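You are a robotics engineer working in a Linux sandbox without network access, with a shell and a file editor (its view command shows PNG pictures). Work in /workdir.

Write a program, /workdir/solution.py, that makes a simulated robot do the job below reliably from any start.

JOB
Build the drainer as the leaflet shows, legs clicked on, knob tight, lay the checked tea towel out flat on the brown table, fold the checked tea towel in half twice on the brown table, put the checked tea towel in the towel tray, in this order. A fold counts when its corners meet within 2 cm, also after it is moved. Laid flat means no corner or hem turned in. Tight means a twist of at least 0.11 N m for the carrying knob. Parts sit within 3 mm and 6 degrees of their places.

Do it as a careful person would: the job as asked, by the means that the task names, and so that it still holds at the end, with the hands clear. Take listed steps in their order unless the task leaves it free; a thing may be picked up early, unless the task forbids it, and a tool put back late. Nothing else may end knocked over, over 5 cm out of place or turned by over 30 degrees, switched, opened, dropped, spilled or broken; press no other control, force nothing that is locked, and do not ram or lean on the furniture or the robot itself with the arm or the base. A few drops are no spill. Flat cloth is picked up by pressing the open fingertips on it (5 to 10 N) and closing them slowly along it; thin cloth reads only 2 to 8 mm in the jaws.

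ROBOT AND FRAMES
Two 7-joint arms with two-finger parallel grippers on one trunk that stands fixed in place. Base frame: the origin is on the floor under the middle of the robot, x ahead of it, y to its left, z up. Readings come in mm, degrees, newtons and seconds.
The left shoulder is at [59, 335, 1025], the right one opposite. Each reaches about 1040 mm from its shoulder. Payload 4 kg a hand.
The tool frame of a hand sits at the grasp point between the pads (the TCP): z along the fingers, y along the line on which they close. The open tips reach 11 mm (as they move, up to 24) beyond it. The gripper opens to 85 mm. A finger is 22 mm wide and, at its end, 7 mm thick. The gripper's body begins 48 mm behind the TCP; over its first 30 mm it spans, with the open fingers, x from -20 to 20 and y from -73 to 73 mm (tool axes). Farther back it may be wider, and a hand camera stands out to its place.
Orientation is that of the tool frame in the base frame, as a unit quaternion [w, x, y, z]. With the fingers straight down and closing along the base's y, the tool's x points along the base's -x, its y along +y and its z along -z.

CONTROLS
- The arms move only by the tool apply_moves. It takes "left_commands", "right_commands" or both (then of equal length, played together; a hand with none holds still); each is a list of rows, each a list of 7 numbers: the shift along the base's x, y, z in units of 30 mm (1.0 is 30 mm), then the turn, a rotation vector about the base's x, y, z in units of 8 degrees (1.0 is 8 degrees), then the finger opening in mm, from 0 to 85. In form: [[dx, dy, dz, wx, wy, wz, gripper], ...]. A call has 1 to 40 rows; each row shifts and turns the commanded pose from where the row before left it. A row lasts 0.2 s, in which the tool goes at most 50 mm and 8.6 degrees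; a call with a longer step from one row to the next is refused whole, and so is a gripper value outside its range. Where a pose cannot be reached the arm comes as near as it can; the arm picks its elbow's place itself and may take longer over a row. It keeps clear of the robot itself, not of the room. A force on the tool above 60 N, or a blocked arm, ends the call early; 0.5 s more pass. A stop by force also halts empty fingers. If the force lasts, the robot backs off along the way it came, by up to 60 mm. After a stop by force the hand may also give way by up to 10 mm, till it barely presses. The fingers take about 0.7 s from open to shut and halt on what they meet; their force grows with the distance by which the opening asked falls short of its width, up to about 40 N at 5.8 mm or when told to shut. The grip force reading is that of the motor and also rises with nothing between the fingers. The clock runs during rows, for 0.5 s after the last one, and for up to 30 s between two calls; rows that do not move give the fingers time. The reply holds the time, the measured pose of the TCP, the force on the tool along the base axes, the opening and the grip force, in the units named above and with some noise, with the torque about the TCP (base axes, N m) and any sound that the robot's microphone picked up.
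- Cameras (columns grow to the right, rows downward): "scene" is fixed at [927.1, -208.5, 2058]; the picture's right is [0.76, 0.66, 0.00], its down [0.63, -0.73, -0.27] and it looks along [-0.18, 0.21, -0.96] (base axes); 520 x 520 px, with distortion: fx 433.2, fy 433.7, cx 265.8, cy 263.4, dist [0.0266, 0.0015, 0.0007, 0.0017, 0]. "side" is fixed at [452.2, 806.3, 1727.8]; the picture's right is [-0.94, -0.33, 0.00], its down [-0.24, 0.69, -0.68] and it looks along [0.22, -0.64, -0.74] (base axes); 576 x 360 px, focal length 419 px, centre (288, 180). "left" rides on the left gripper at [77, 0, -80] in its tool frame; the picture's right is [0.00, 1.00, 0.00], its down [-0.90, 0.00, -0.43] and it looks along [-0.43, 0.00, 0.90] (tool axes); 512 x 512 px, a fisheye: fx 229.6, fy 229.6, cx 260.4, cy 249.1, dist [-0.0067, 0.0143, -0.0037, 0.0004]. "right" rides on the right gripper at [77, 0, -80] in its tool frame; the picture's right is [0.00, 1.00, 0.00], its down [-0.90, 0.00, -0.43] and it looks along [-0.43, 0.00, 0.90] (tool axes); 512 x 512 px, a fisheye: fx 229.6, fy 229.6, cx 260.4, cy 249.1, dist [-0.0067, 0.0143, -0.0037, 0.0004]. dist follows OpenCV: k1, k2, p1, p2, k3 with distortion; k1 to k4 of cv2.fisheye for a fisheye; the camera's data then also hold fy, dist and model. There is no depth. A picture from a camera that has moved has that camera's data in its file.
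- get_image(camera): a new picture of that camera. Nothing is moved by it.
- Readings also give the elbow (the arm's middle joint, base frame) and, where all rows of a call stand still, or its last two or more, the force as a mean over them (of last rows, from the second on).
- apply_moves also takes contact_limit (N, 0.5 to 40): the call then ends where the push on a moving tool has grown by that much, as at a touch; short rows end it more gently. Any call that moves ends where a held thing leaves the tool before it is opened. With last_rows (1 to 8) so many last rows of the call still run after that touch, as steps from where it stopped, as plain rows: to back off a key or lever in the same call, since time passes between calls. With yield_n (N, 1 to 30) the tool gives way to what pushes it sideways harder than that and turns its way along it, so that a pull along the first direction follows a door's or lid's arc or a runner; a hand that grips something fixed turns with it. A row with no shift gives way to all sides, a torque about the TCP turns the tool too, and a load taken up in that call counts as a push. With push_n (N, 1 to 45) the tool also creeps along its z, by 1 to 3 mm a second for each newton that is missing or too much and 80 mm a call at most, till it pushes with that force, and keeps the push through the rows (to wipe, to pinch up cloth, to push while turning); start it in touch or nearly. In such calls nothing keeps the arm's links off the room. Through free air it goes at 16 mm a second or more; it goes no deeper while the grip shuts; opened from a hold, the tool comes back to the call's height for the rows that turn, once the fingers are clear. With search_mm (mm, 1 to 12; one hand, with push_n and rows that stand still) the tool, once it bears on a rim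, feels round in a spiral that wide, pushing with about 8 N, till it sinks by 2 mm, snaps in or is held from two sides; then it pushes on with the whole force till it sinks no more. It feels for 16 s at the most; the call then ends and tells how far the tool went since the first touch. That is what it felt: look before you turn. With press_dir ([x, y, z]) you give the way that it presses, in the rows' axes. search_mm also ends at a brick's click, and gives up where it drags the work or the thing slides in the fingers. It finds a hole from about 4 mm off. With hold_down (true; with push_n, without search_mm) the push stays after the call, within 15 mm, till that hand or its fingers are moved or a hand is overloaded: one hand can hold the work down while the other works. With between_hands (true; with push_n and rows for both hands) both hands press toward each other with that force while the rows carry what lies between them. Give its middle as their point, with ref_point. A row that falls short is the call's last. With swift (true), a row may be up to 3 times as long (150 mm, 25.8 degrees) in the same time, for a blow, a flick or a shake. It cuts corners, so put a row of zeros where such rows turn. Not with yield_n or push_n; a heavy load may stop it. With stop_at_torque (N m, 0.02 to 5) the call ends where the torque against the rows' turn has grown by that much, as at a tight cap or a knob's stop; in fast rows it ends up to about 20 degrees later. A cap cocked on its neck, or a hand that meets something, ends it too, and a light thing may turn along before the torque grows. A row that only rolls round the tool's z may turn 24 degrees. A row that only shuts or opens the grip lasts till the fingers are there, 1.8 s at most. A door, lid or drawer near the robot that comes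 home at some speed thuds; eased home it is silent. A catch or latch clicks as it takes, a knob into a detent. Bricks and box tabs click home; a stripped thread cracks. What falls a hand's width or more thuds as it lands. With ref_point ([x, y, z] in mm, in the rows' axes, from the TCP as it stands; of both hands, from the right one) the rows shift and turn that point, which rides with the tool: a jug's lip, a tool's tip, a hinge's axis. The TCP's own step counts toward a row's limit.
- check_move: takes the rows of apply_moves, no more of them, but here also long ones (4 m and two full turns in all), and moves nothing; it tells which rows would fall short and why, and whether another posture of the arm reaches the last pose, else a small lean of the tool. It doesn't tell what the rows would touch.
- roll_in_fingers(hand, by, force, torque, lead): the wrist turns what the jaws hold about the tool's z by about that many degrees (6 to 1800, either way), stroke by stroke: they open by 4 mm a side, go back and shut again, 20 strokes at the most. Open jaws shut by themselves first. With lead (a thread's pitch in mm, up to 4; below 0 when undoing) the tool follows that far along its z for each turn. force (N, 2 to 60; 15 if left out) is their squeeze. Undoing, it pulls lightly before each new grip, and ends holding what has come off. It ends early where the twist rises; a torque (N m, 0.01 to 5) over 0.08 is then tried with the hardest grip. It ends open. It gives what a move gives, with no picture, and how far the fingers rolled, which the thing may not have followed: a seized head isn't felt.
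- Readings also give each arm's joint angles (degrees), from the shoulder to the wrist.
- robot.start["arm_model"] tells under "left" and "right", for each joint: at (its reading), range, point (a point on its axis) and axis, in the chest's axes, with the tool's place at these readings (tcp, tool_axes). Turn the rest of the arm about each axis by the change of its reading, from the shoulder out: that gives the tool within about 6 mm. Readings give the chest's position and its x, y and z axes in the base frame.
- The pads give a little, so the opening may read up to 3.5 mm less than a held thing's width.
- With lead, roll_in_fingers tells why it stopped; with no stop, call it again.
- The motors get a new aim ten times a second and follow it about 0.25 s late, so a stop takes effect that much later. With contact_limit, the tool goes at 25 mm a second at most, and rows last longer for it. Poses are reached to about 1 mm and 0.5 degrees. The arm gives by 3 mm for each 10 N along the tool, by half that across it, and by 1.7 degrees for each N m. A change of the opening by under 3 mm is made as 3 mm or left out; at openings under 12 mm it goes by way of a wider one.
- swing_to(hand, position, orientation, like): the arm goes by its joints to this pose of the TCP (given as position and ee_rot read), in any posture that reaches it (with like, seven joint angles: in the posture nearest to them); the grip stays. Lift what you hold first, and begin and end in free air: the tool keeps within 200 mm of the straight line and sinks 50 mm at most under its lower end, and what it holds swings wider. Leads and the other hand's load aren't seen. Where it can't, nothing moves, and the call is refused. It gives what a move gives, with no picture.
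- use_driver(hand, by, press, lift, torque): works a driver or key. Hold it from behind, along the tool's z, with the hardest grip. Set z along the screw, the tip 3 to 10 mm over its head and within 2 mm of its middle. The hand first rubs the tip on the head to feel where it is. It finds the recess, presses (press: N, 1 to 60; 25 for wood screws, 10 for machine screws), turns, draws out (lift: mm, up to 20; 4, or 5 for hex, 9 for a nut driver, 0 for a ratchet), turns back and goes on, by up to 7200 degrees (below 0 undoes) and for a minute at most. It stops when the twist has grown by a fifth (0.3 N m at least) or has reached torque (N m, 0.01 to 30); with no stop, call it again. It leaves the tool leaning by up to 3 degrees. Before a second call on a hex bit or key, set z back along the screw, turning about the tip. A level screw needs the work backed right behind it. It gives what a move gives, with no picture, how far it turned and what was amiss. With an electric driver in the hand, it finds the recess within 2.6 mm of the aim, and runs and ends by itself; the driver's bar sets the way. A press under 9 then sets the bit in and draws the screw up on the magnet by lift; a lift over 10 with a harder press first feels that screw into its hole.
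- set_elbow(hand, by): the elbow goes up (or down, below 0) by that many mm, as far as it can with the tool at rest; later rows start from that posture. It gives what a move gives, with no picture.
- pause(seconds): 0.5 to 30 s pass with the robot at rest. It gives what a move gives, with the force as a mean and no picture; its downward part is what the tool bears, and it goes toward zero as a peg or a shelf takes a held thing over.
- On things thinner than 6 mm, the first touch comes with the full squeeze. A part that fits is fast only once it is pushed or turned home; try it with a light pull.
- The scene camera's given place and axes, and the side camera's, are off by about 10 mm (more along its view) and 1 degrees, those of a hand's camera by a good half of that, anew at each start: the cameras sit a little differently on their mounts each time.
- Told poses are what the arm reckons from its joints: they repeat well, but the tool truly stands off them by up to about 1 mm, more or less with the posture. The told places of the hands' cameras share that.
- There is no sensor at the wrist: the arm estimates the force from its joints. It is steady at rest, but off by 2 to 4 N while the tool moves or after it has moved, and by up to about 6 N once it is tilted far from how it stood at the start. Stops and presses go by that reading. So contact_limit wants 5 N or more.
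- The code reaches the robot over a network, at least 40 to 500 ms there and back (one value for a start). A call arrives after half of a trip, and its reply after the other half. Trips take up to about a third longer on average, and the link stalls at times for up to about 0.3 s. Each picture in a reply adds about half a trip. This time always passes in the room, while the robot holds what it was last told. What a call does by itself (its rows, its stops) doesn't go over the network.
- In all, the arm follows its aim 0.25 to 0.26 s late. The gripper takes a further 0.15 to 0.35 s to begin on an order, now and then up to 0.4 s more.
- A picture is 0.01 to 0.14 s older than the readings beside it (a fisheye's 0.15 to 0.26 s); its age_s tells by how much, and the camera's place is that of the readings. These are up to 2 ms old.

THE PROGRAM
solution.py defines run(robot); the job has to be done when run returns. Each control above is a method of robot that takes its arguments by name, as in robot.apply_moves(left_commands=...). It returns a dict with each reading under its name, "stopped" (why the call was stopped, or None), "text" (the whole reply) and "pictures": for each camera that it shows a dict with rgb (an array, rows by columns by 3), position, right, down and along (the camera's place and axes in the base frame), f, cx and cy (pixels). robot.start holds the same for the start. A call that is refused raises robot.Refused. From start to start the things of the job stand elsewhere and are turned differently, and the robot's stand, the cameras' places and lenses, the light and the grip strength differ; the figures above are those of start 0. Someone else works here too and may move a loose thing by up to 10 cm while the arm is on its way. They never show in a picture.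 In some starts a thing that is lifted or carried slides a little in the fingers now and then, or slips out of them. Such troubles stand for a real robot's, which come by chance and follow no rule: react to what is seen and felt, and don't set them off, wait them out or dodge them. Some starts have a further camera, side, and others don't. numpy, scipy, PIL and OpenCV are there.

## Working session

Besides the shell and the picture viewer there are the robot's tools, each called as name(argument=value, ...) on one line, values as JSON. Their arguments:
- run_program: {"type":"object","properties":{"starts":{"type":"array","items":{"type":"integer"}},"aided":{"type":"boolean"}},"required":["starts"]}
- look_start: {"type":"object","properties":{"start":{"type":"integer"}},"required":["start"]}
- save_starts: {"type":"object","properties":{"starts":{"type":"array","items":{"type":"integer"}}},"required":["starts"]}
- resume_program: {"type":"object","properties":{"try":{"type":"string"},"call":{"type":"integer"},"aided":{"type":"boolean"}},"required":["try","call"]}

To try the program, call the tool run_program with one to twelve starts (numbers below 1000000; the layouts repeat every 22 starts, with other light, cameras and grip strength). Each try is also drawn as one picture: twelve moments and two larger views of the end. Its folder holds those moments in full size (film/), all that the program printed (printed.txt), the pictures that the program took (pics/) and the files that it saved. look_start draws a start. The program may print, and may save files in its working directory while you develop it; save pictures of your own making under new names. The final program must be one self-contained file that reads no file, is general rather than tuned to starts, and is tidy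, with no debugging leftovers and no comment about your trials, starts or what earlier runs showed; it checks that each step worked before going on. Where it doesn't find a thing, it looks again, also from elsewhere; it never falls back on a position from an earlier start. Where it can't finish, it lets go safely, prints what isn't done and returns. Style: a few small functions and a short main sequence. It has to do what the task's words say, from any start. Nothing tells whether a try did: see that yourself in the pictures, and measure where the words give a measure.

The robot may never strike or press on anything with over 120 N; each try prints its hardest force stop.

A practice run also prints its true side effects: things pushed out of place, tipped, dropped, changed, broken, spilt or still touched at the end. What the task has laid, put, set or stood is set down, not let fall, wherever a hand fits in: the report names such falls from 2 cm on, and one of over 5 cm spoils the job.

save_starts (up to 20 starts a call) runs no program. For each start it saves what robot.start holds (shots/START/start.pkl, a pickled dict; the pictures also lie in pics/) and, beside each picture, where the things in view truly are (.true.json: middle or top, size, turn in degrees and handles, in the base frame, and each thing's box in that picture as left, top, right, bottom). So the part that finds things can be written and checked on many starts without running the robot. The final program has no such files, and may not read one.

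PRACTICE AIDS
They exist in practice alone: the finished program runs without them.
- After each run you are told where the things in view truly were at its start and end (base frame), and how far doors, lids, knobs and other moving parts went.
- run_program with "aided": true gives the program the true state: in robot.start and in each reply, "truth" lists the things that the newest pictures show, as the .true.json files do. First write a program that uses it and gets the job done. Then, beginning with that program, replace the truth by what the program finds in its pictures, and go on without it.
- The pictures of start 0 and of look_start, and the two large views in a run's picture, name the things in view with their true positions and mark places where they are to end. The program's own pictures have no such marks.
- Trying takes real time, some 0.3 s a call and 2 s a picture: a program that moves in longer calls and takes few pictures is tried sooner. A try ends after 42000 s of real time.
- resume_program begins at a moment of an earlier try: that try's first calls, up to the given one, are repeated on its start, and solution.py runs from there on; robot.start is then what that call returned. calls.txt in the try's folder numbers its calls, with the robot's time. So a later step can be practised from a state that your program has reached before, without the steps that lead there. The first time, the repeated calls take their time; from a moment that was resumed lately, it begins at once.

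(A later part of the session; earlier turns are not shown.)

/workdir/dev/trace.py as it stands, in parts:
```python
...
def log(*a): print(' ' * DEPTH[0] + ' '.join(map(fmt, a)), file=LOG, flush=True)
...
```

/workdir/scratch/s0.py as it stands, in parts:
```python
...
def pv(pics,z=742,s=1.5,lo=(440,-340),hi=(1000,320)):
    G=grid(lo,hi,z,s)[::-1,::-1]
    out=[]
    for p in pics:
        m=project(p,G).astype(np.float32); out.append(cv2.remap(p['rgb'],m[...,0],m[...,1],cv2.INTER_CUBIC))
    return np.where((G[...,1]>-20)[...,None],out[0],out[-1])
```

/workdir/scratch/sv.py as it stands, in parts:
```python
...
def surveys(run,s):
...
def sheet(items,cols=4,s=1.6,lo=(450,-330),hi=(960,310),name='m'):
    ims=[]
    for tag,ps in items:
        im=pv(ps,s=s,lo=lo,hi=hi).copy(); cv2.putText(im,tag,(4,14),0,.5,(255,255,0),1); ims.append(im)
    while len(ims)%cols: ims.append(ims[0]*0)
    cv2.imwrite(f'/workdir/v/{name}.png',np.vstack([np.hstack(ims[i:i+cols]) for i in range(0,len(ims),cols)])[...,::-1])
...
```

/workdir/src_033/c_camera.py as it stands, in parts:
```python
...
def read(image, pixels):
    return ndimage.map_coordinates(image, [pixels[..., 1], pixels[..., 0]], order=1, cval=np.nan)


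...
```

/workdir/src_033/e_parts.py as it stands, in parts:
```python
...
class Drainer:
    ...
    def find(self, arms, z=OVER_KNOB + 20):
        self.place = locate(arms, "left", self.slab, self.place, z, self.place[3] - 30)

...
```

```bash
cd /workdir; grep -E "SURVEY" runs/034_start2003/log.txt | cut -c1-170 | head -30; ls runs/034_start2003/pics | wc -l; cat scratch/sv.py; cat scratch/s0.py
```

```text
 SURVEY 1 pic 115 head -6.40 ((882,88),(782,142),(758,-136),(842,-182)) sides (272,113,279,95) area 0.179 blunt 335/177/314/338 ymax 142.00
 SURVEY 2 pic 117 head 2.45 ((808,272),(494,250),(504,-230),(810,-238)) sides (510,314,480,306) area 0.878 blunt 281/383/348/323 ymax 272.00
 SURVEY 3 pic 119 head 0.26 ((880,254),(514,228),(518,-260),(884,-256)) sides (510,366,488,366) area 0.992 blunt 319/278/284/320 ymax 254.00
 SURVEY 4 pic 121 head -0.26 ((886,250),(516,236),(514,-254),(880,-256)) sides (506,370,490,366) area 0.985 blunt 322/286/279/302 ymax 256.00
 SURVEY 5 pic 123 head 0.26 ((880,256),(512,230),(516,-258),(886,-250)) sides (506,368,488,370) area 0.982 blunt 299/271/284/319 ymax 256.00
 SURVEY 6 pic 125 head 0.24 ((678,224),(474,250),(478,-254),(730,-252)) sides (478,205,504,252) area 0.665 blunt 335/312/338/314 ymax 256.00
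 SURVEY 7 pic 127 head -7.13 ((926,186),(596,308),(520,-194),(882,-252)) sides (440,351,507,366) area 0.948 blunt 363/292/261/310 ymax 308.00
 SURVEY 8 pic 129 head 1.05 ((614,314),(472,284),(484,-222),(704,-178)) sides (500,145,506,224) area 0.513 blunt 323/350/365/282 ymax 314.00
 SURVEY 9 pic 131 head -0.87 ((898,198),(534,228),(516,-232),(888,-228)) sides (426,365,460,372) area 0.894 blunt 292/300/286/297 ymax 234.00
 SURVEY 10 pic 133 head -1.91 ((748,236),(500,278),(478,-218),(720,-238)) sides (474,251,496,242) area 0.676 blunt 225/373/337/299 ymax 282.00
 SURVEY 11 pic 135 head -3.58 ((876,230),(546,294),(514,-216),(880,-240)) sides (470,336,511,366) area 0.961 blunt 350/289/297/307 ymax 296.00
 SURVEY 12 pic 137 head -5.32 ((914,250),(584,314),(534,-182),(886,-218)) sides (468,336,498,353) area 0.935 blunt 427/286/297/225 ymax 314.00
 SURVEY 13 pic 139 head 3.01 ((672,282),(478,214),(490,-240),(708,-228)) sides (511,205,454,218) area 0.579 blunt 300/396/307/304 ymax 282.00
 SURVEY 14 pic 141 head -2.05 ((904,248),(540,242),(510,-242),(880,-258)) sides (506,364,484,370) area 0.988 blunt 314/323/279/299 ymax 260.00
 SURVEY 15 pic 143 head 0.26 ((882,258),(518,228),(518,-260),(890,-250)) sides (508,365,488,372) area 0.988 blunt 300/297/297/282 ymax 260.00
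 SURVEY 16 pic 145 head 0.77 ((876,258),(514,224),(516,-262),(886,-252)) sides (510,363,486,370) area 0.987 blunt 312/294/281/304 ymax 258.00
 SURVEY 17 pic 147 head 0.00 ((678,206),(476,252),(474,-248),(728,-238)) sides (446,207,500,254) area 0.607 blunt 355/353/299/286 ymax 262.00
 SURVEY 18 pic 149 head 1.25 ((864,236),(528,226),(522,-200),(892,-198)) sides (434,336,426,370) area 0.843 blunt 373/345/279/325 ymax 242.00
 SURVEY 19 pic 151 head 5.19 ((678,242),(464,196),(478,-214),(724,-190)) sides (434,218,410,247) area 0.531 blunt 310/418/287/281 ymax 244.00
 SURVEY 20 pic 153 head -3.06 ((904,198),(544,242),(512,-212),(882,-222)) sides (420,362,455,370) area 0.862 blunt 384/281/292/315 ymax 242.00
 SURVEY 21 pic 155 head 3.52 ((676,248),(488,220),(480,-216),(722,-198)) sides (448,190,436,242) area 0.531 blunt 248/389/327/320 ymax 248.00
 SURVEY 22 pic 157 head 1.79 ((898,254),(548,282),(546,-228),(916,-210)) sides (464,351,510,370) area 0.964 blunt 286/299/307/305 ymax 286.00
 SURVEY 23 pic 159 head -1.52 ((942,268),(570,294),(562,-216),(926,-216)) sides (484,372,510,364) area 0.975 blunt 276/300/307/322 ymax 294.00
 SURVEY 24 pic 161 head 2.29 ((678,268),(496,264),(498,-250),(692,-240)) sides (508,182,514,194) area 0.563 blunt 294/388/305/300 ymax 270.00
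330
exec(open('/workdir/scratch/s0.py').read())
import sys
def surveys(run,s):
    fs=sorted((x for x in glob.glob(f'/workdir/runs/{run}_start{s}/pics/*.png') if '/000_' not in x),key=lambda x:int(x.split('/')[-1].split('_')[0]))
    L=open(f'/workdir/runs/{run}_start{s}/log.txt').read()
    cams=dict((int(a),b) for a,b in re.findall(r'pic (\d+) (left|right|scene)',L))
    out={}
    for n,p in re.findall(r'SURVEY (\d+) pic (\d+)',L):
        p=int(p); idx=[p-1,p] if cams[p]=='right' and cams.get(p-1)=='left' and cams.get(p-2)!='zz' else [p]
        ps=[cam.load(fs[i-1]) for i in idx]
        if len(ps)==2 and np.linalg.norm(ps[0]['position']-ps[1]['position'])>330: ps=ps[1:]
        out[int(n)]=ps
    return out
def sheet(items,cols=4,s=1.6,lo=(450,-330),hi=(960,310),name='m'):
    ims=[]
    for tag,ps in items:
        im=pv(ps,s=s,lo=lo,hi=hi).copy(); cv2.putText(im,tag,(4,14),0,.5,(255,255,0),1); ims.append(im)
    while len(ims)%cols: ims.append(ims[0]*0)
    cv2.imwrite(f'/workdir/v/{name}.png',np.vstack([np.hstack(ims[i:i+cols]) for i in range(0,len(ims),cols)])[...,::-1])
if __name__=='__main__':
    items=[]
    for a in sys.argv[2:]:
        s,*ns=a.split(':'); S=surveys(sys.argv[1],s)
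        items+=[(f'{s}:{n}',S[n]) for n in (map(int,ns[0].split(',')) if ns else S)]
    sheet(items)
import glob,re,sys
sys.path.insert(0,'/workdir/dev'); import cam
for _f in sorted(glob.glob('/workdir/src/[a-z]_*.py')): exec(open(_f).read())
def pv(pics,z=742,s=1.5,lo=(440,-340),hi=(1000,320)):
    G=grid(lo,hi,z,s)[::-1,::-1]
    out=[]
    for p in pics:
        m=project(p,G).astype(np.float32); out.append(cv2.remap(p['rgb'],m[...,0],m[...,1],cv2.INTER_CUBIC))
    return np.where((G[...,1]>-20)[...,None],out[0],out[-1])
```

```bash
cd /workdir; awk '/> lay_of_the/{f=1} f' runs/034_start2000/log.txt | sed 's/(left joints allow.*//; s/ q\[[^]]*\] e[-0-9]*//' | cut -c1-190 | sed -n '22,150p'
```

```text
 #389 789s r [550.6,1.9,1020.3] w 85.1/0 F [1.9,0.0,-2.0]   (right joints allow a turn about the tool's z of: [170.0, -240.0])
 #391 pic 93 right
 = fit table's edge [500.0,1.7,740.0,0.0,0.0,0.0] ([496.2,1.7,740.0,0.0,0.0,0.0],1.00) 
< lay_of_the_land L(496.2,1.7,[695.2,-418.4,770.0,-0.0,0.0,0.0])
> lay_flat  L(496.2,1.7,[695.2,-418.4,770.0,-0.0,0.0,0.0]) True 
 #392 793s l [550.8,153.4,1019.7] w 85.1/0 F [-1.5,-0.2,-2.1]   
 #392 793s r [551.3,-148.3,1019.9] w 85.1/0 F [1.2,0.9,-0.6]   
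 #394 pic 94 left
 #396 pic 95 right
 SURVEY 1 pic 95 head -6.71 ((886,88),(784,144),(758,-134),(844,-180)) sides (271,116,279,97) area 0.180 blunt 332/174/300/353 ymax 144.00
 = is_rectangle False
 = is_flat False
 > open_heap   <198000> 
  #397 798s r [515.7,-399.8,1020.2] w 85.1/0 F [1.2,1.5,-1.9]   (right joints allow a turn about the tool's z of: [240.0, -170.0])
  > pinch  {left:[796.0,103.5,743.8,158.3,18.6,-7.4]} [831.5,-30.3] 32 
   #398 802s l [788.0,107.0,791.3] w 32.3/0 F [-0.8,-0.2,-3.2]   
   #399 804s l [787.9,105.6,768.3] w 32.3/0 F [0.6,0.2,-3.9] {contact_limit:8}  
   #400 812s l [792.4,104.4,767.6] w 4.8/8 F [-1.2,0.1,8.0] {push_n:8,press_dir:(0,0,-1)}  
   #401 818s l [792.4,104.4,767.6] w 4.8/7 F [-1.2,0.1,7.9] {push_n:8,press_dir:(0,0,-1)}  
   #402 824s l [792.4,104.4,767.6] w 4.8/8 F [-1.2,0.1,8.0] {push_n:8,press_dir:(0,0,-1)}  
   TIGHTEN {left:(4.80,8.20)} {left:(4.80,7.70)}
   #403 826s l [788.2,104.8,776.4] w 1.6/45 F [0.1,0.2,-3.4]   
  < pinch True
  #404 827s l [788.2,128.4,772.0] w 1.3/45 F [0.7,2.2,-2.3]   
  > pinch  {right:[782.0,-18.0,742.8,-141.7,11.8,9.3]} [831.5,-30.3] 36 
   #405 832s r [777.4,-21.8,789.8] w 36.8/0 F [0.7,0.4,-0.3]   (right joints allow a turn about the tool's z of: [200.0, -170.0])
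   #406 834s r [778.1,-22.4,772.0] w 37.1/1 F [0.3,0.0,7.0] {contact_limit:8}  (right joints allow a turn about the tool's z of: [200.0, -170.0])
   #407 842s r [779.4,-22.4,771.7] w 5.1/8 F [0.7,0.3,8.1] {push_n:8,press_dir:(0,0,-1)}  (right joints allow a turn about the tool's z of: [200.0, -170.0])
   #408 844s r [778.3,-21.0,771.6] w 1.9/34 F [-0.5,-0.8,7.3] {push_n:8,press_dir:(0,0,-1)}  (right joints allow a turn about the tool's z of: [200.0, -170.0])
   TIGHTEN {left:(1.30,44.80),right:(5.10,8.30)} {left:(1.30,44.50),right:(1.90,33.70)}
   #409 844s r [777.2,-22.4,783.1] w 1.9/33 F [-0.3,1.1,0.0]   (right joints allow a turn about the tool's z of: [200.0, -170.0])
  < pinch True
  > draw_over_table   {left:0,right:135} ((400,430,55),(380,380,52),(360,340,48),(100,90,25),(5,14,20)) 320 
   #410 846s l [788.3,158.5,832.4] w 1.3/45 F [0.0,-0.1,-1.0]   
   #410 846s r [776.4,-52.3,844.1] w 1.9/33 F [2.0,-0.1,-2.5]   
   #411 849s l [742.9,149.6,1168.7] w 0.3/45 F [0.2,-0.2,-2.5]   
   #411 849s r [742.5,-146.0,1169.7] w 1.9/32 F [1.6,0.5,-4.2]   
   #412 850s l [742.8,155.4,1169.7] w 0.3/45 F [0.1,0.6,-1.0]   
   #412 850s r [742.6,-152.6,1171.1] w 1.9/33 F [0.3,2.1,-1.5]   
   #413 853s l [742.7,221.3,1169.4] w 0.0/36 F [1.8,0.3,-2.1] {contact_limit:5} stopped in row 16 (left hand): TOUCH's lin 
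   #413 853s r [742.8,-217.6,1169.3] w 1.9/33 F [0.2,0.7,-2.5] {contact_limit:5} stopped in row 16 (left hand): TOUCH's lin 
   = stretch 432.86
 > string_out   
  #414 857s l [515.9,399.1,1019.7] w 84.8/0 F [0.3,1.0,-3.0]   
  #415 865s r [747.0,-109.9,874.8] w 1.9/32 F [1.9,-0.6,-0.3]   (right joints allow a turn about the tool's z of: [180.0, -220.0])
  #416 867s r [740.7,-167.8,777.9] w 1.9/33 F [1.4,0.3,0.1]   (right joints allow a turn about the tool's z of: [190.0, -220.0])
  #417 868s r [740.8,-167.5,779.1] w 40.0/0 F [0.1,1.2,-1.8]   (right joints allow a turn about the tool's z of: [190.0, -220.0])
  #418 870s r [741.0,-167.7,848.2] w 40.0/0 F [1.3,0.2,-2.5]   (right joints allow a turn about the tool's z of: [180.0, -210.0])
 #419 872s l [550.3,151.2,1018.9] w 84.8/0 F [1.5,-0.2,-2.4]   
 #419 872s r [550.8,-148.1,1020.1] w 85.1/0 F [1.2,-0.7,-0.4]   
 #421 pic 96 left
 #423 pic 97 right
 SURVEY 2 pic 97 head 16.10 ((778,110),(658,36),(718,-170),(850,-46)) sides (171,140,214,181) area 0.172 blunt 379/278/327/322 ymax 112.00
 = is_rectangle False
 = is_flat False
 > open_heap   <198000> 
  #424 878s r [516.5,-399.2,1019.2] w 85.1/0 F [1.4,2.0,0.2]   (right joints allow a turn about the tool's z of: [240.0, -220.0])
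  > pinch  {left:[689.8,27.1,743.8,181.1,20.0,0.4]} [764.1,-17.0] 32 
   #425 881s l [681.7,26.8,790.6] w 32.3/0 F [0.6,1.4,-2.3]   
   #426 883s l [681.5,26.7,768.7] w 32.3/0 F [0.6,-0.5,-1.0] {contact_limit:8}  
   #427 886s l [684.8,22.3,767.4] w 0.0/36 F [2.1,-3.0,8.7] {push_n:8,press_dir:(0,0,-1)}  
   #428 887s l [682.1,27.1,777.3] w 0.0/36 F [2.4,0.6,-2.5]   
   > put_back  {left:[695.0,24.0,743.8,181.1,20.0,0.4]} 32 
    #429 888s l [683.8,25.6,767.2] w 0.0/36 F [2.5,0.0,4.2]   
    #430 889s l [683.9,25.6,767.1] w 0.0/36 F [1.1,0.8,7.2] {push_n:7,press_dir:(0,0,-1)}  
    #431 892s l [684.4,24.8,765.0] w 32.3/0 F [3.3,1.4,7.7] {push_n:7,press_dir:(0,0,-1)}  
    #432 893s l [681.8,27.4,827.8] w 31.7/0 F [-1.6,-0.2,-3.1]   
   #433 895s l [687.9,22.8,789.8] w 39.7/0 F [0.0,-0.3,-2.2]   
   #434 896s l [686.9,23.6,766.9] w 39.7/0 F [-1.0,1.3,-0.8] {contact_limit:8}  
   #435 900s l [688.7,19.8,766.6] w 1.9/46 F [-0.2,-4.4,8.6] {push_n:8,press_dir:(0,0,-1)}  
   #436 901s l [686.5,24.2,777.3] w 1.9/45 F [1.4,-0.3,-2.7]   
  < pinch True
  #437 903s l [687.4,97.6,774.0] w 1.6/45 F [-0.8,-1.4,-2.3]   
  > pinch  {right:[718.0,-42.0,742.3,-118.9,5.8,10.5]} [764.1,-17.0] 36 
   #438 908s r [715.0,-47.4,789.5] w 36.5/0 F [1.4,1.8,1.0]   (right joints allow a turn about the tool's z of: [240.0, -150.0])
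   #439 909s r [715.6,-46.1,771.8] w 36.8/1 F [1.3,0.5,5.4] {contact_limit:8}  (right joints allow a turn about the tool's z of: [240.0, -150.0])
   #440 918s r [716.6,-44.5,773.4] w 6.7/17 F [-1.3,1.0,7.9] {push_n:8,press_dir:(0,0,-1)}  (right joints allow a turn about the tool's z of: [240.0, -150.0])
   #441 919s r [715.2,-46.1,786.1] w 4.8/7 F [0.4,0.7,-2.6]   (right joints allow a turn about the tool's z of: [240.0, -150.0])
   #442 925s r [715.3,-45.9,786.1] w 4.8/7 F [0.4,0.6,-2.4]   (right joints allow a turn about the tool's z of: [240.0, -150.0])
   #443 930s r [715.3,-45.9,786.1] w 4.8/7 F [0.3,0.6,-2.4]   (right joints allow a turn about the tool's z of: [240.0, -150.0])
   TIGHTEN {left:(1.60,45.10),right:(4.80,7.30)} {left:(1.60,44.40),right:(4.80,6.80)}
   > put_back  {right:[723.3,-39.1,742.3,-118.9,5.8,10.5]} 36 
    #444 931s r [716.0,-45.9,774.3] w 4.8/8 F [-1.7,-0.7,4.4]   (right joints allow a turn about the tool's z of: [240.0, -150.0])
    #445 932s r [716.0,-45.9,773.8] w 4.8/7 F [-2.3,-1.6,6.2] {push_n:7,press_dir:(0,0,-1)}  (right joints allow a turn about the tool's z of: [240.0, -150.0])
    #446 935s r [716.9,-45.9,770.5] w 36.8/1 F [0.9,-0.6,6.5] {push_n:7,press_dir:(0,0,-1)}  (right joints allow a turn about the tool's z of: [240.0, -150.0])
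    #447 936s r [715.4,-46.4,835.1] w 35.8/0 F [1.4,-1.0,-1.6]   (right joints allow a turn about the tool's z of: [230.0, -150.0])
   #448 938s r [721.1,-43.9,788.6] w 44.2/0 F [0.9,0.6,1.3]   (right joints allow a turn about the tool's z of: [240.0, -150.0])
   #449 939s r [721.7,-43.3,770.6] w 44.2/1 F [0.9,0.1,5.6] {contact_limit:8}  (right joints allow a turn about the tool's z of: [240.0, -150.0])
   #450 948s r [722.0,-42.1,772.8] w 6.4/17 F [-1.2,2.0,8.1] {push_n:8,press_dir:(0,0,-1)}  (right joints allow a turn about the tool's z of: [240.0, -150.0])
   #451 949s r [720.9,-43.3,785.5] w 6.1/14 F [0.3,-0.1,-1.1]   (right joints allow a turn about the tool's z of: [240.0, -150.0])
   > put_back  {right:[728.5,-36.3,742.3,-118.9,5.8,10.5]} 44 
    #452 950s r [721.9,-43.0,773.7] w 6.1/15 F [0.7,-0.6,4.7]   (right joints allow a turn about the tool's z of: [240.0, -150.0])
    #453 951s r [722.0,-43.0,773.2] w 6.1/15 F [-0.6,-0.4,7.0] {push_n:7,press_dir:(0,0,-1)}  (right joints allow a turn about the tool's z of: [240.0, -150.0])
    #454 954s r [722.3,-42.4,768.3] w 44.5/1 F [1.1,0.7,6.8] {push_n:7,press_dir:(0,0,-1)}  (right joints allow a turn about the tool's z of: [240.0, -150.0])
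    #455 956s r [720.7,-42.4,833.3] w 43.5/0 F [2.2,1.2,0.1]   (right joints allow a turn about the tool's z of: [230.0, -150.0])
   #456 958s r [726.8,-41.3,787.5] w 52.5/0 F [0.4,-0.6,-0.7]   (right joints allow a turn about the tool's z of: [230.0, -150.0])
   #457 959s r [727.1,-41.1,769.6] w 52.8/1 F [1.5,0.2,5.3] {contact_limit:8}  (right joints allow a turn about the tool's z of: [240.0, -150.0])
   #458 963s r [729.8,-40.7,775.3] w 8.0/40 F [0.5,1.4,8.3] {push_n:8,press_dir:(0,0,-1)}  (right joints allow a turn about the tool's z of: [240.0, -150.0])
   #459 964s r [725.9,-41.4,786.2] w 6.7/34 F [1.2,-0.6,-2.5]   (right joints allow a turn about the tool's z of: [230.0, -150.0])
  < pinch True
  > draw_over_table   {left:0,right:135} ((400,430,55),(380,380,52),(360,340,48),(100,90,25),(5,14,20)) 320 
   #460 965s l [686.7,126.1,834.7] w 1.6/45 F [1.5,-4.7,-2.6]   
   #460 965s r [724.9,-68.8,846.7] w 6.7/34 F [-0.9,3.6,-0.2]   
   #461 969s l [741.1,144.0,1170.4] w 1.6/45 F [-0.1,-7.9,-3.1]   
   #461 969s r [742.1,-142.4,1170.3] w 3.8/45 F [1.5,6.9,-2.4]   
   #462 969s l [740.0,145.6,1170.7] w 1.6/45 F [0.1,-12.7,-2.8]   
   #462 969s r [742.2,-144.8,1170.6] w 3.8/45 F [1.1,10.1,-2.6]   
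   #463 971s l [738.8,143.7,1171.3] w 1.6/45 F [1.2,-5.8,-2.1] {contact_limit:5} stopped in row 3 (right hand): TOUCH's lin 
   #463 971s r [739.9,-142.4,1171.1] w 3.8/45 F [1.3,4.3,-3.4] {contact_limit:5} stopped in row 3 (right hand): TOUCH's lin 
   #464 972s l [738.2,143.3,1171.7] w 1.6/45 F [-0.2,-5.3,-2.0] {contact_limit:5} stopped in row 3 (right hand): TOUCH's lin 
   #464 972s r [739.4,-141.5,1171.0] w 3.8/45 F [0.0,3.4,-0.7] {contact_limit:5} stopped in row 3 (right hand): TOUCH's lin 
   = stretch 278.05
   #465 974s l [877.4,141.6,1183.3] w 1.6/45 F [-1.4,-2.3,0.5]   
   #465 974s r [876.9,-138.5,1183.4] w 3.8/45 F [-1.5,3.6,-3.4]   
   #466 974s l [877.4,141.4,1183.3] w 1.6/45 F [0.9,-1.6,-0.6]   
   #466 974s r [877.3,-138.4,1183.5] w 3.8/45 F [-0.7,5.0,-2.8]   
   #467 980s l [495.0,142.4,776.9] w 1.6/45 F [-0.3,-2.9,-2.6]   
   #467 980s r [496.6,-138.1,780.5] w 3.8/45 F [1.6,3.1,3.7]   
   #468 982s l [494.7,144.1,775.3] w 29.4/0 F [0.1,-0.2,-3.4]   
   #468 982s r [496.6,-137.0,781.9] w 30.1/0 F [-0.5,0.1,-2.0]   
   #469 983s l [494.1,143.6,846.2] w 29.4/0 F [-1.2,0.9,-2.7]   
   #469 983s r [494.0,-139.5,846.5] w 30.1/0 F [-0.3,0.6,-1.5]   
 > string_out   
 #470 988s l [550.5,151.8,1018.9] w 85.1/0 F [-0.4,-0.9,-3.1]   
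 #470 988s r [550.7,-147.6,1019.4] w 85.1/0 F [1.0,1.1,-0.9]   
 #472 pic 98 left
 #474 pic 99 right
 #475 992s l [675.6,152.3,1020.4] w 85.1/0 F [0.6,-1.3,-0.3]   
 #475 992s r [674.9,-147.5,1019.5] w 85.1/0 F [-0.5,0.1,-1.0]   
```

```bash
cd /workdir; python - <<'E'
import sys; sys.argv=['x']
exec(open('/workdir/scratch/sv.py').read().split("if __name__")[0])
A=surveys('034','2003'); B=surveys('034','2000'); C=surveys('034','2010')
sheet([('2000:1',B[1]),('2000:2',B[2])]+[(f'2003:{n}',A[n]) for n in (2,3,4,5,6,7,8,9,14,16)],cols=4,s=1.35,lo=(440,-330),hi=(960,330))
E
ls runs/034_start2000/film
```

```text
00_0s.png
01_25s.png
02_69s.png
03_91s.png
04_138s.png
05_179s.png
06_247s.png
07_311s.png
08_576s.png
09_718s.png
10_935s.png
11_1007s.png
```

View /workdir/v/m.png

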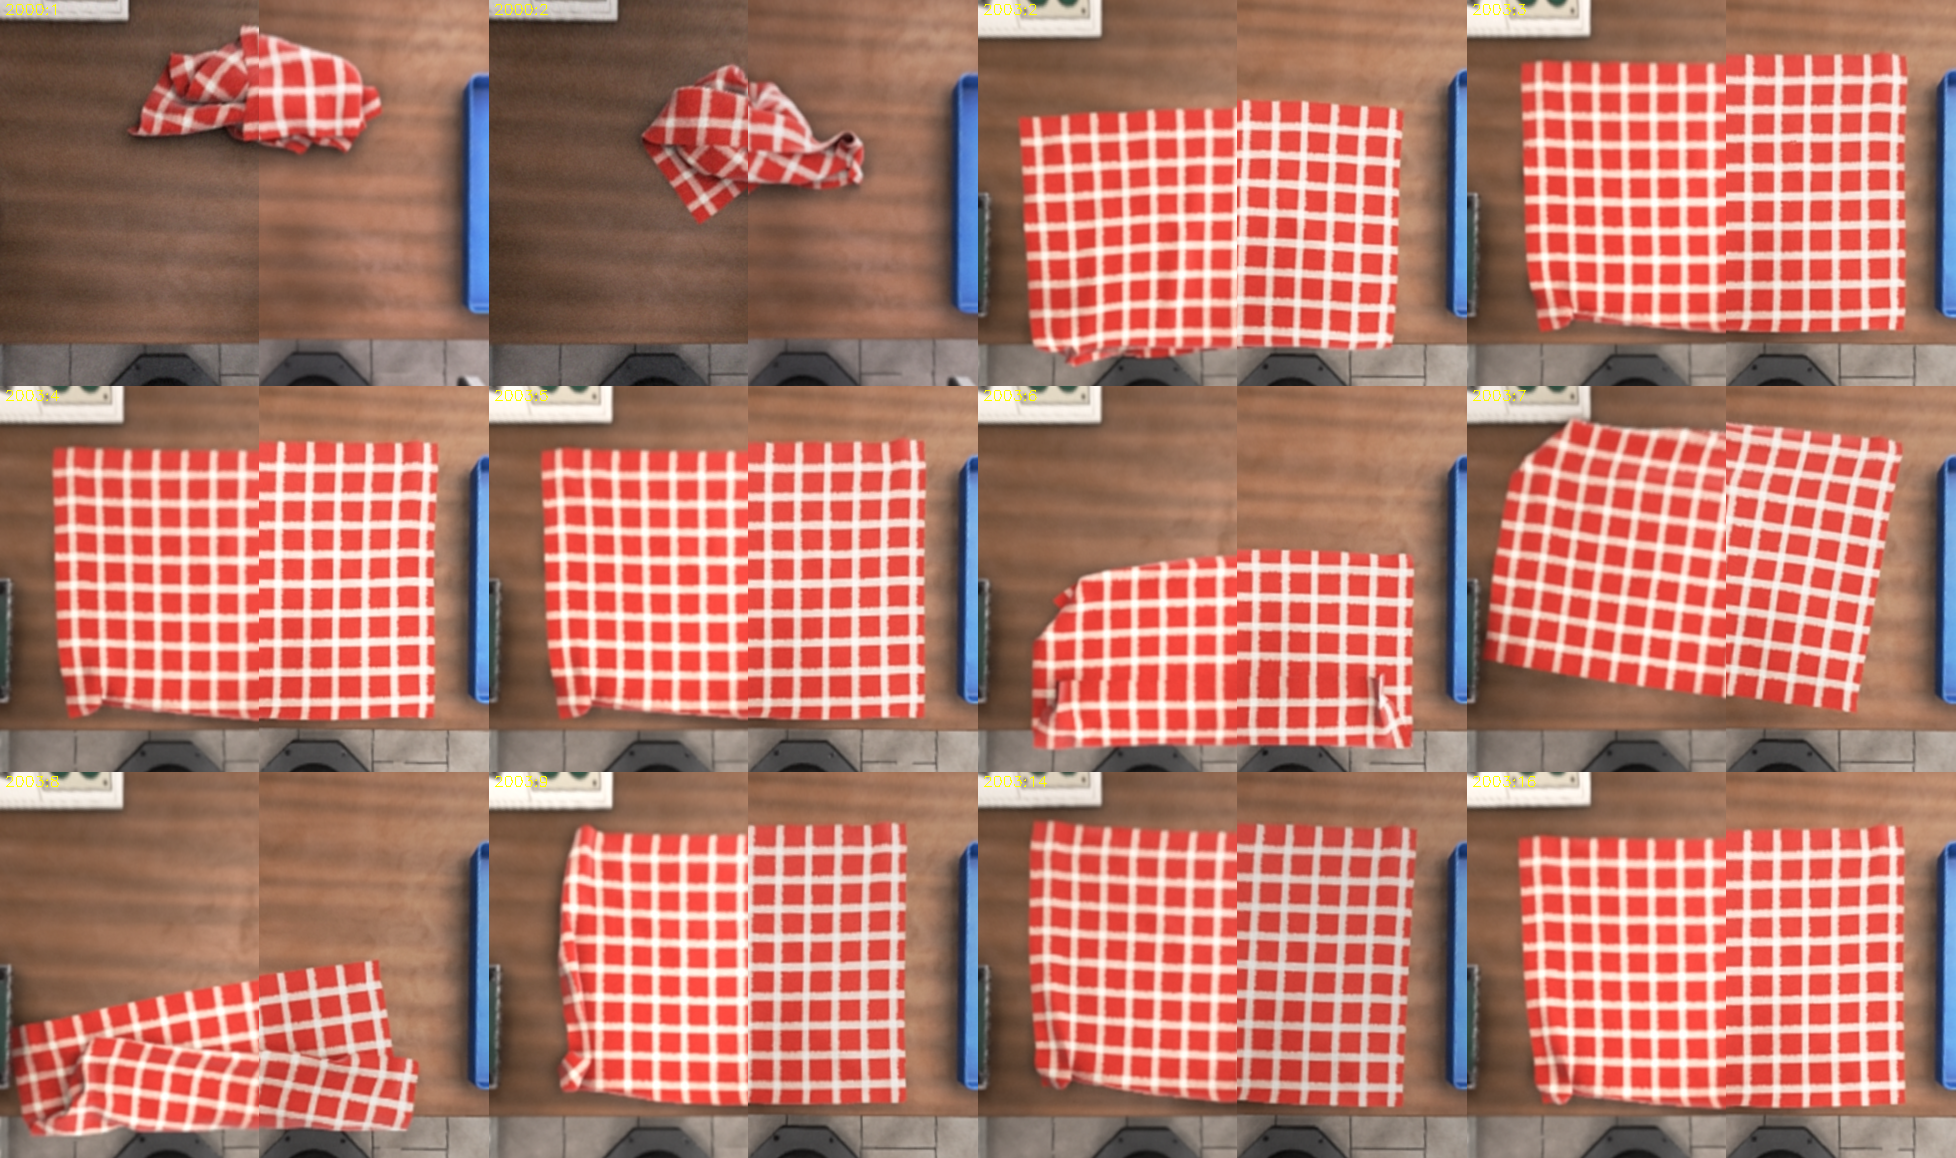

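```bash
cd /workdir; python - <<'E'
import sys; sys.argv=['x']
exec(open('/workdir/scratch/sv.py').read().split("if __name__")[0])
A=surveys('034','2003'); ims=[]
for n,c in ((2,(520,215)),(3,(550,205)),(4,(550,205)),(14,(560,215)),(6,(680,215)),(7,(880,220)),(11,(850,220)),(22,(860,220))):
    im=pv([A[n][0]],s=0.4,lo=(c[0]-70,c[1]-80),hi=(c[0]+70,c[1]+80)).copy(); cv2.putText(im,str(n),(4,14),0,.5,(255,255,0),1); ims.append(im)
cv2.imwrite('v/m.png',np.vstack([np.hstack(ims[:4]),np.hstack(ims[4:])])[...,::-1])
E
python - <<'E'
import re,glob
for d in sorted(glob.glob('/workdir/runs/03[0-4]_start*')):
    try: T=open(d+'/log.txt').read()
    except: continue
    i=T.find('> open_heap')
    if i<0: continue
    j=T.find('SURVEY',i); seg=T[i:j]; nxt=T[j:T.find('\n',j)]
    k=seg.find('> draw_over_table')
    pre=seg[:k] if k>0 else seg
    a=pre.find('> pinch  {right'); 
    lw=re.findall(r's l \S+ w (\S+)/(\d+)',pre[:a]); 
    post=re.findall(r's l \S+ w (\S+)/',seg[k:]) if k>0 else []
    st=re.findall(r'= stretch (\d+)',seg)
    m=re.search(r'sides (\S+) area (\S+)',nxt)
    print(d[-11:], 'backs',pre[:a].count('put_back'),pre[a:].count('put_back'),'L',lw[-3][0],lw[-2][0],lw[-1][0],'|',' '.join(post[:4]),st,m and m[1],m and m[2])
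E
```

```text
0_start1004 backs 0 0 L 2.3 2.3 2.3 | 2.3 2.3 2.3 2.3 ['402'] (512,311,434,324) 0.831
0_start1005 backs 0 0 L 6.4 2.0 2.0 | 2.0 2.0 2.0 2.3 ['408'] (508,326,462,330) 0.858
0_start1010 backs 0 0 L 1.9 1.9 1.9 | 1.9 1.9 1.9 1.9 ['418'] (508,332,454,326) 0.867
30_start222 backs 0 0 L 6.4 2.8 2.4 | 2.4 2.4 2.4 2.8 ['417'] (510,320,454,310) 0.857
30_start223 backs 0 0 L 6.3 2.2 2.2 | 2.2 2.2 2.2 2.2 ['400'] (497,272,450,318) 0.812
30_start224 backs 0 0 L 1.7 1.7 1.7 | 1.7 1.7 1.7 1.7 ['437'] (508,326,490,328) 0.879
30_start225 backs 0 0 L 1.9 1.6 1.6 | 1.6 1.6 1.6 1.6 ['419'] (510,332,472,320) 0.876
30_start226 backs 0 0 L 5.0 2.6 2.6 | 2.6 2.6 2.6 2.6 ['401'] (510,319,450,316) 0.861
30_start227 backs 0 0 L 5.5 3.7 3.3 | 3.3 3.3 3.3 3.7 ['389'] (444,338,406,322) 0.747
30_start228 backs 0 0 L 2.0 2.0 2.0 | 2.0 2.0 2.0 2.0 ['426'] (514,346,484,340) 0.921
1_start1001 backs 0 0 L 2.1 2.1 2.1 | 2.1 2.1 2.1 2.1 ['418'] (508,333,470,312) 0.860
1_start1006 backs 0 1 L 1.9 1.9 1.9 | 1.9 1.5 1.5 1.5 ['283'] (319,344,223,325) 0.508
31_start222 backs 0 0 L 1.6 1.6 1.6 | 1.6 1.6 1.6 1.6 ['415'] (504,320,478,324) 0.865
31_start223 backs 0 0 L 3.0 1.9 1.9 | 1.9 1.9 1.9 1.9 ['425'] (510,306,498,322) 0.870
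31_start230 backs 1 0 L 3.1 2.9 2.9 | 2.9 2.9 2.9 2.9 ['390'] (510,304,484,294) 0.838
31_start232 backs 1 1 L 2.1 2.1 2.1 | 2.1 2.1 2.1 2.1 ['254'] (314,340,340,252) 0.502
31_start233 backs 0 0 L 1.5 1.5 1.5 | 1.5 1.5 1.5 1.5 ['420'] (456,305,484,304) 0.827
31_start234 backs 1 1 L 2.8 2.8 2.8 | 2.8 2.5 2.5 2.8 ['370'] (492,295,446,306) 0.783
31_start235 backs 0 0 L 1.9 1.9 1.9 | 1.9 1.9 1.9 1.9 ['404'] (488,314,492,318) 0.856
31_start237 backs 0 0 L 1.9 1.5 1.5 | 1.5 0.7 0.7 1.1 ['419'] (516,306,480,318) 0.867
31_start238 backs 1 0 L 2.6 2.3 2.3 | 2.3 2.6 2.3 2.3 ['386'] (516,289,488,312) 0.833
31_start239 backs 0 0 L 2.5 2.1 2.1 | 2.1 2.1 2.1 2.5 ['389'] (474,321,446,310) 0.795
32_start222 backs 0 0 L 3.2 2.8 2.8 | 2.8 2.8 2.8 2.8 ['403'] (508,319,450,312) 0.831
32_start223 backs 0 1 L 1.9 1.9 1.9 | 1.9 1.9 1.9 1.9 ['386'] (490,286,494,308) 0.852
32_start224 backs 0 0 L 3.3 2.6 2.6 | 2.6 2.6 2.6 2.6 ['408'] (514,306,500,320) 0.866
32_start226 backs 0 0 L 4.0 2.6 2.6 | 2.6 2.3 2.3 2.3 ['415'] (510,338,465,310) 0.834
32_start228 backs 0 0 L 2.4 2.4 2.4 | 2.4 2.4 2.4 2.4 ['391'] (490,341,454,308) 0.842
32_start230 backs 0 0 L 2.3 2.3 2.3 | 2.3 2.3 2.3 2.3 ['403'] (516,325,468,310) 0.848
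32_start232 backs 0 0 L 2.1 1.5 1.5 | 1.5 1.2 1.2 1.2 ['426'] (517,298,464,326) 0.859
32_start233 backs 0 0 L 1.5 1.5 1.5 | 1.5 1.5 1.5 1.5 ['415'] (506,310,502,330) 0.872
32_start235 backs 1 0 L 3.3 3.0 3.0 | 3.0 3.0 3.0 3.0 ['389'] (506,315,448,310) 0.796
32_start237 backs 1 0 L 3.3 3.0 3.0 | 3.0 3.0 3.0 3.0 ['388'] (509,303,442,322) 0.789
32_start238 backs 0 0 L 5.0 2.0 1.7 | 1.7 1.7 1.7 1.7 ['417'] (508,310,496,330) 0.883
32_start239 backs 0 0 L 1.5 1.5 1.5 | 1.5 1.5 1.5 1.5 ['417'] (508,322,498,320) 0.871
33_start223 backs 0 0 L 4.8 2.2 2.2 | 2.2 2.2 2.2 2.2 ['387'] (510,263,476,310) 0.829
33_start226 backs 0 0 L 3.3 2.6 2.3 | 2.3 2.3 2.3 2.3 ['420'] (510,312,496,306) 0.840
33_start230 backs 0 0 L 3.9 2.1 2.1 | 2.1 2.1 2.1 2.1 ['279'] (311,312,346,246) 0.502
33_start233 backs 1 0 L 4.2 3.0 2.7 | 2.7 2.7 2.7 3.0 ['385'] (458,329,417,302) 0.763
33_start237 backs 0 0 L 1.9 1.9 1.9 | 1.9 1.5 1.5 1.5 ['421'] (508,340,484,322) 0.918
33_start239 backs 0 0 L 1.5 1.5 1.5 | 1.5 1.5 1.5 1.5 ['417'] (508,306,500,316) 0.865
33_start244 backs 0 1 L 2.7 2.7 2.7 | 2.7 2.7 2.4 2.4 ['389'] (512,344,452,308) 0.863
33_start246 backs 0 0 L 3.6 2.7 2.7 | 2.7 2.7 2.7 3.1 ['417'] (502,294,445,301) 0.798
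33_start250 backs 0 0 L 2.1 2.1 2.1 | 2.1 2.1 2.1 2.1 ['408'] (516,350,477,310) 0.845
33_start254 backs 1 1 L 3.2 3.2 2.9 | 2.9 2.9 2.9 2.9 ['363'] (508,290,480,281) 0.792
33_start257 backs 1 0 L 3.2 2.8 2.3 | 2.3 2.3 2.3 2.3 ['390'] (516,310,442,296) 0.802
33_start260 backs 0 0 L 1.9 1.9 1.9 | 1.9 1.9 1.9 1.9 ['413'] (510,303,484,310) 0.850
4_start2000 backs 0 0 L 4.8 1.6 1.3 | 1.3 0.3 0.3 0.0 ['432'] (171,140,214,181) 0.172
4_start2001 backs 0 0 L 4.4 2.1 2.1 | 2.1 2.1 2.1 2.1 ['401'] (508,310,492,322) 0.881
4_start2002 backs 0 0 L 4.4 2.8 2.8 | 2.8 2.8 2.8 2.8 ['396'] (512,308,490,306) 0.838
4_start2003 backs 0 0 L 3.2 2.8 2.8 | 3.2 2.8 2.8 2.8 ['403'] (510,314,480,306) 0.878
4_start2004 backs 0 0 L 1.6 1.6 1.3 | 1.3 0.5 0.5 0.5 ['430'] (511,305,446,326) 0.841
4_start2005 backs 0 0 L 2.4 2.4 2.0 | 2.0 2.0 2.0 2.0 ['404'] (510,307,466,318) 0.848
4_start2006 backs 1 0 L 3.3 3.3 2.6 | 2.6 2.6 2.6 2.6 ['393'] (508,296,480,308) 0.841
4_start2007 backs 0 0 L 3.2 2.9 2.9 | 2.9 2.9 2.9 2.9 ['372'] (508,300,436,310) 0.822
4_start2008 backs 0 0 L 4.0 2.8 2.8 | 2.8 2.8 2.8 2.8 ['414'] (512,310,504,324) 0.878
4_start2009 backs 0 0 L 2.4 2.0 2.0 | 2.0 2.0 2.0 2.0 ['413'] (506,308,488,290) 0.823
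4_start2010 backs 1 0 L 3.6 3.1 3.1 | 3.1 3.1 3.1 3.1 ['373'] (462,321,436,314) 0.782
4_start2011 backs 0 0 L 4.1 2.0 2.0 | 2.0 1.5 1.5 2.0 ['417'] (512,335,480,346) 0.907
```

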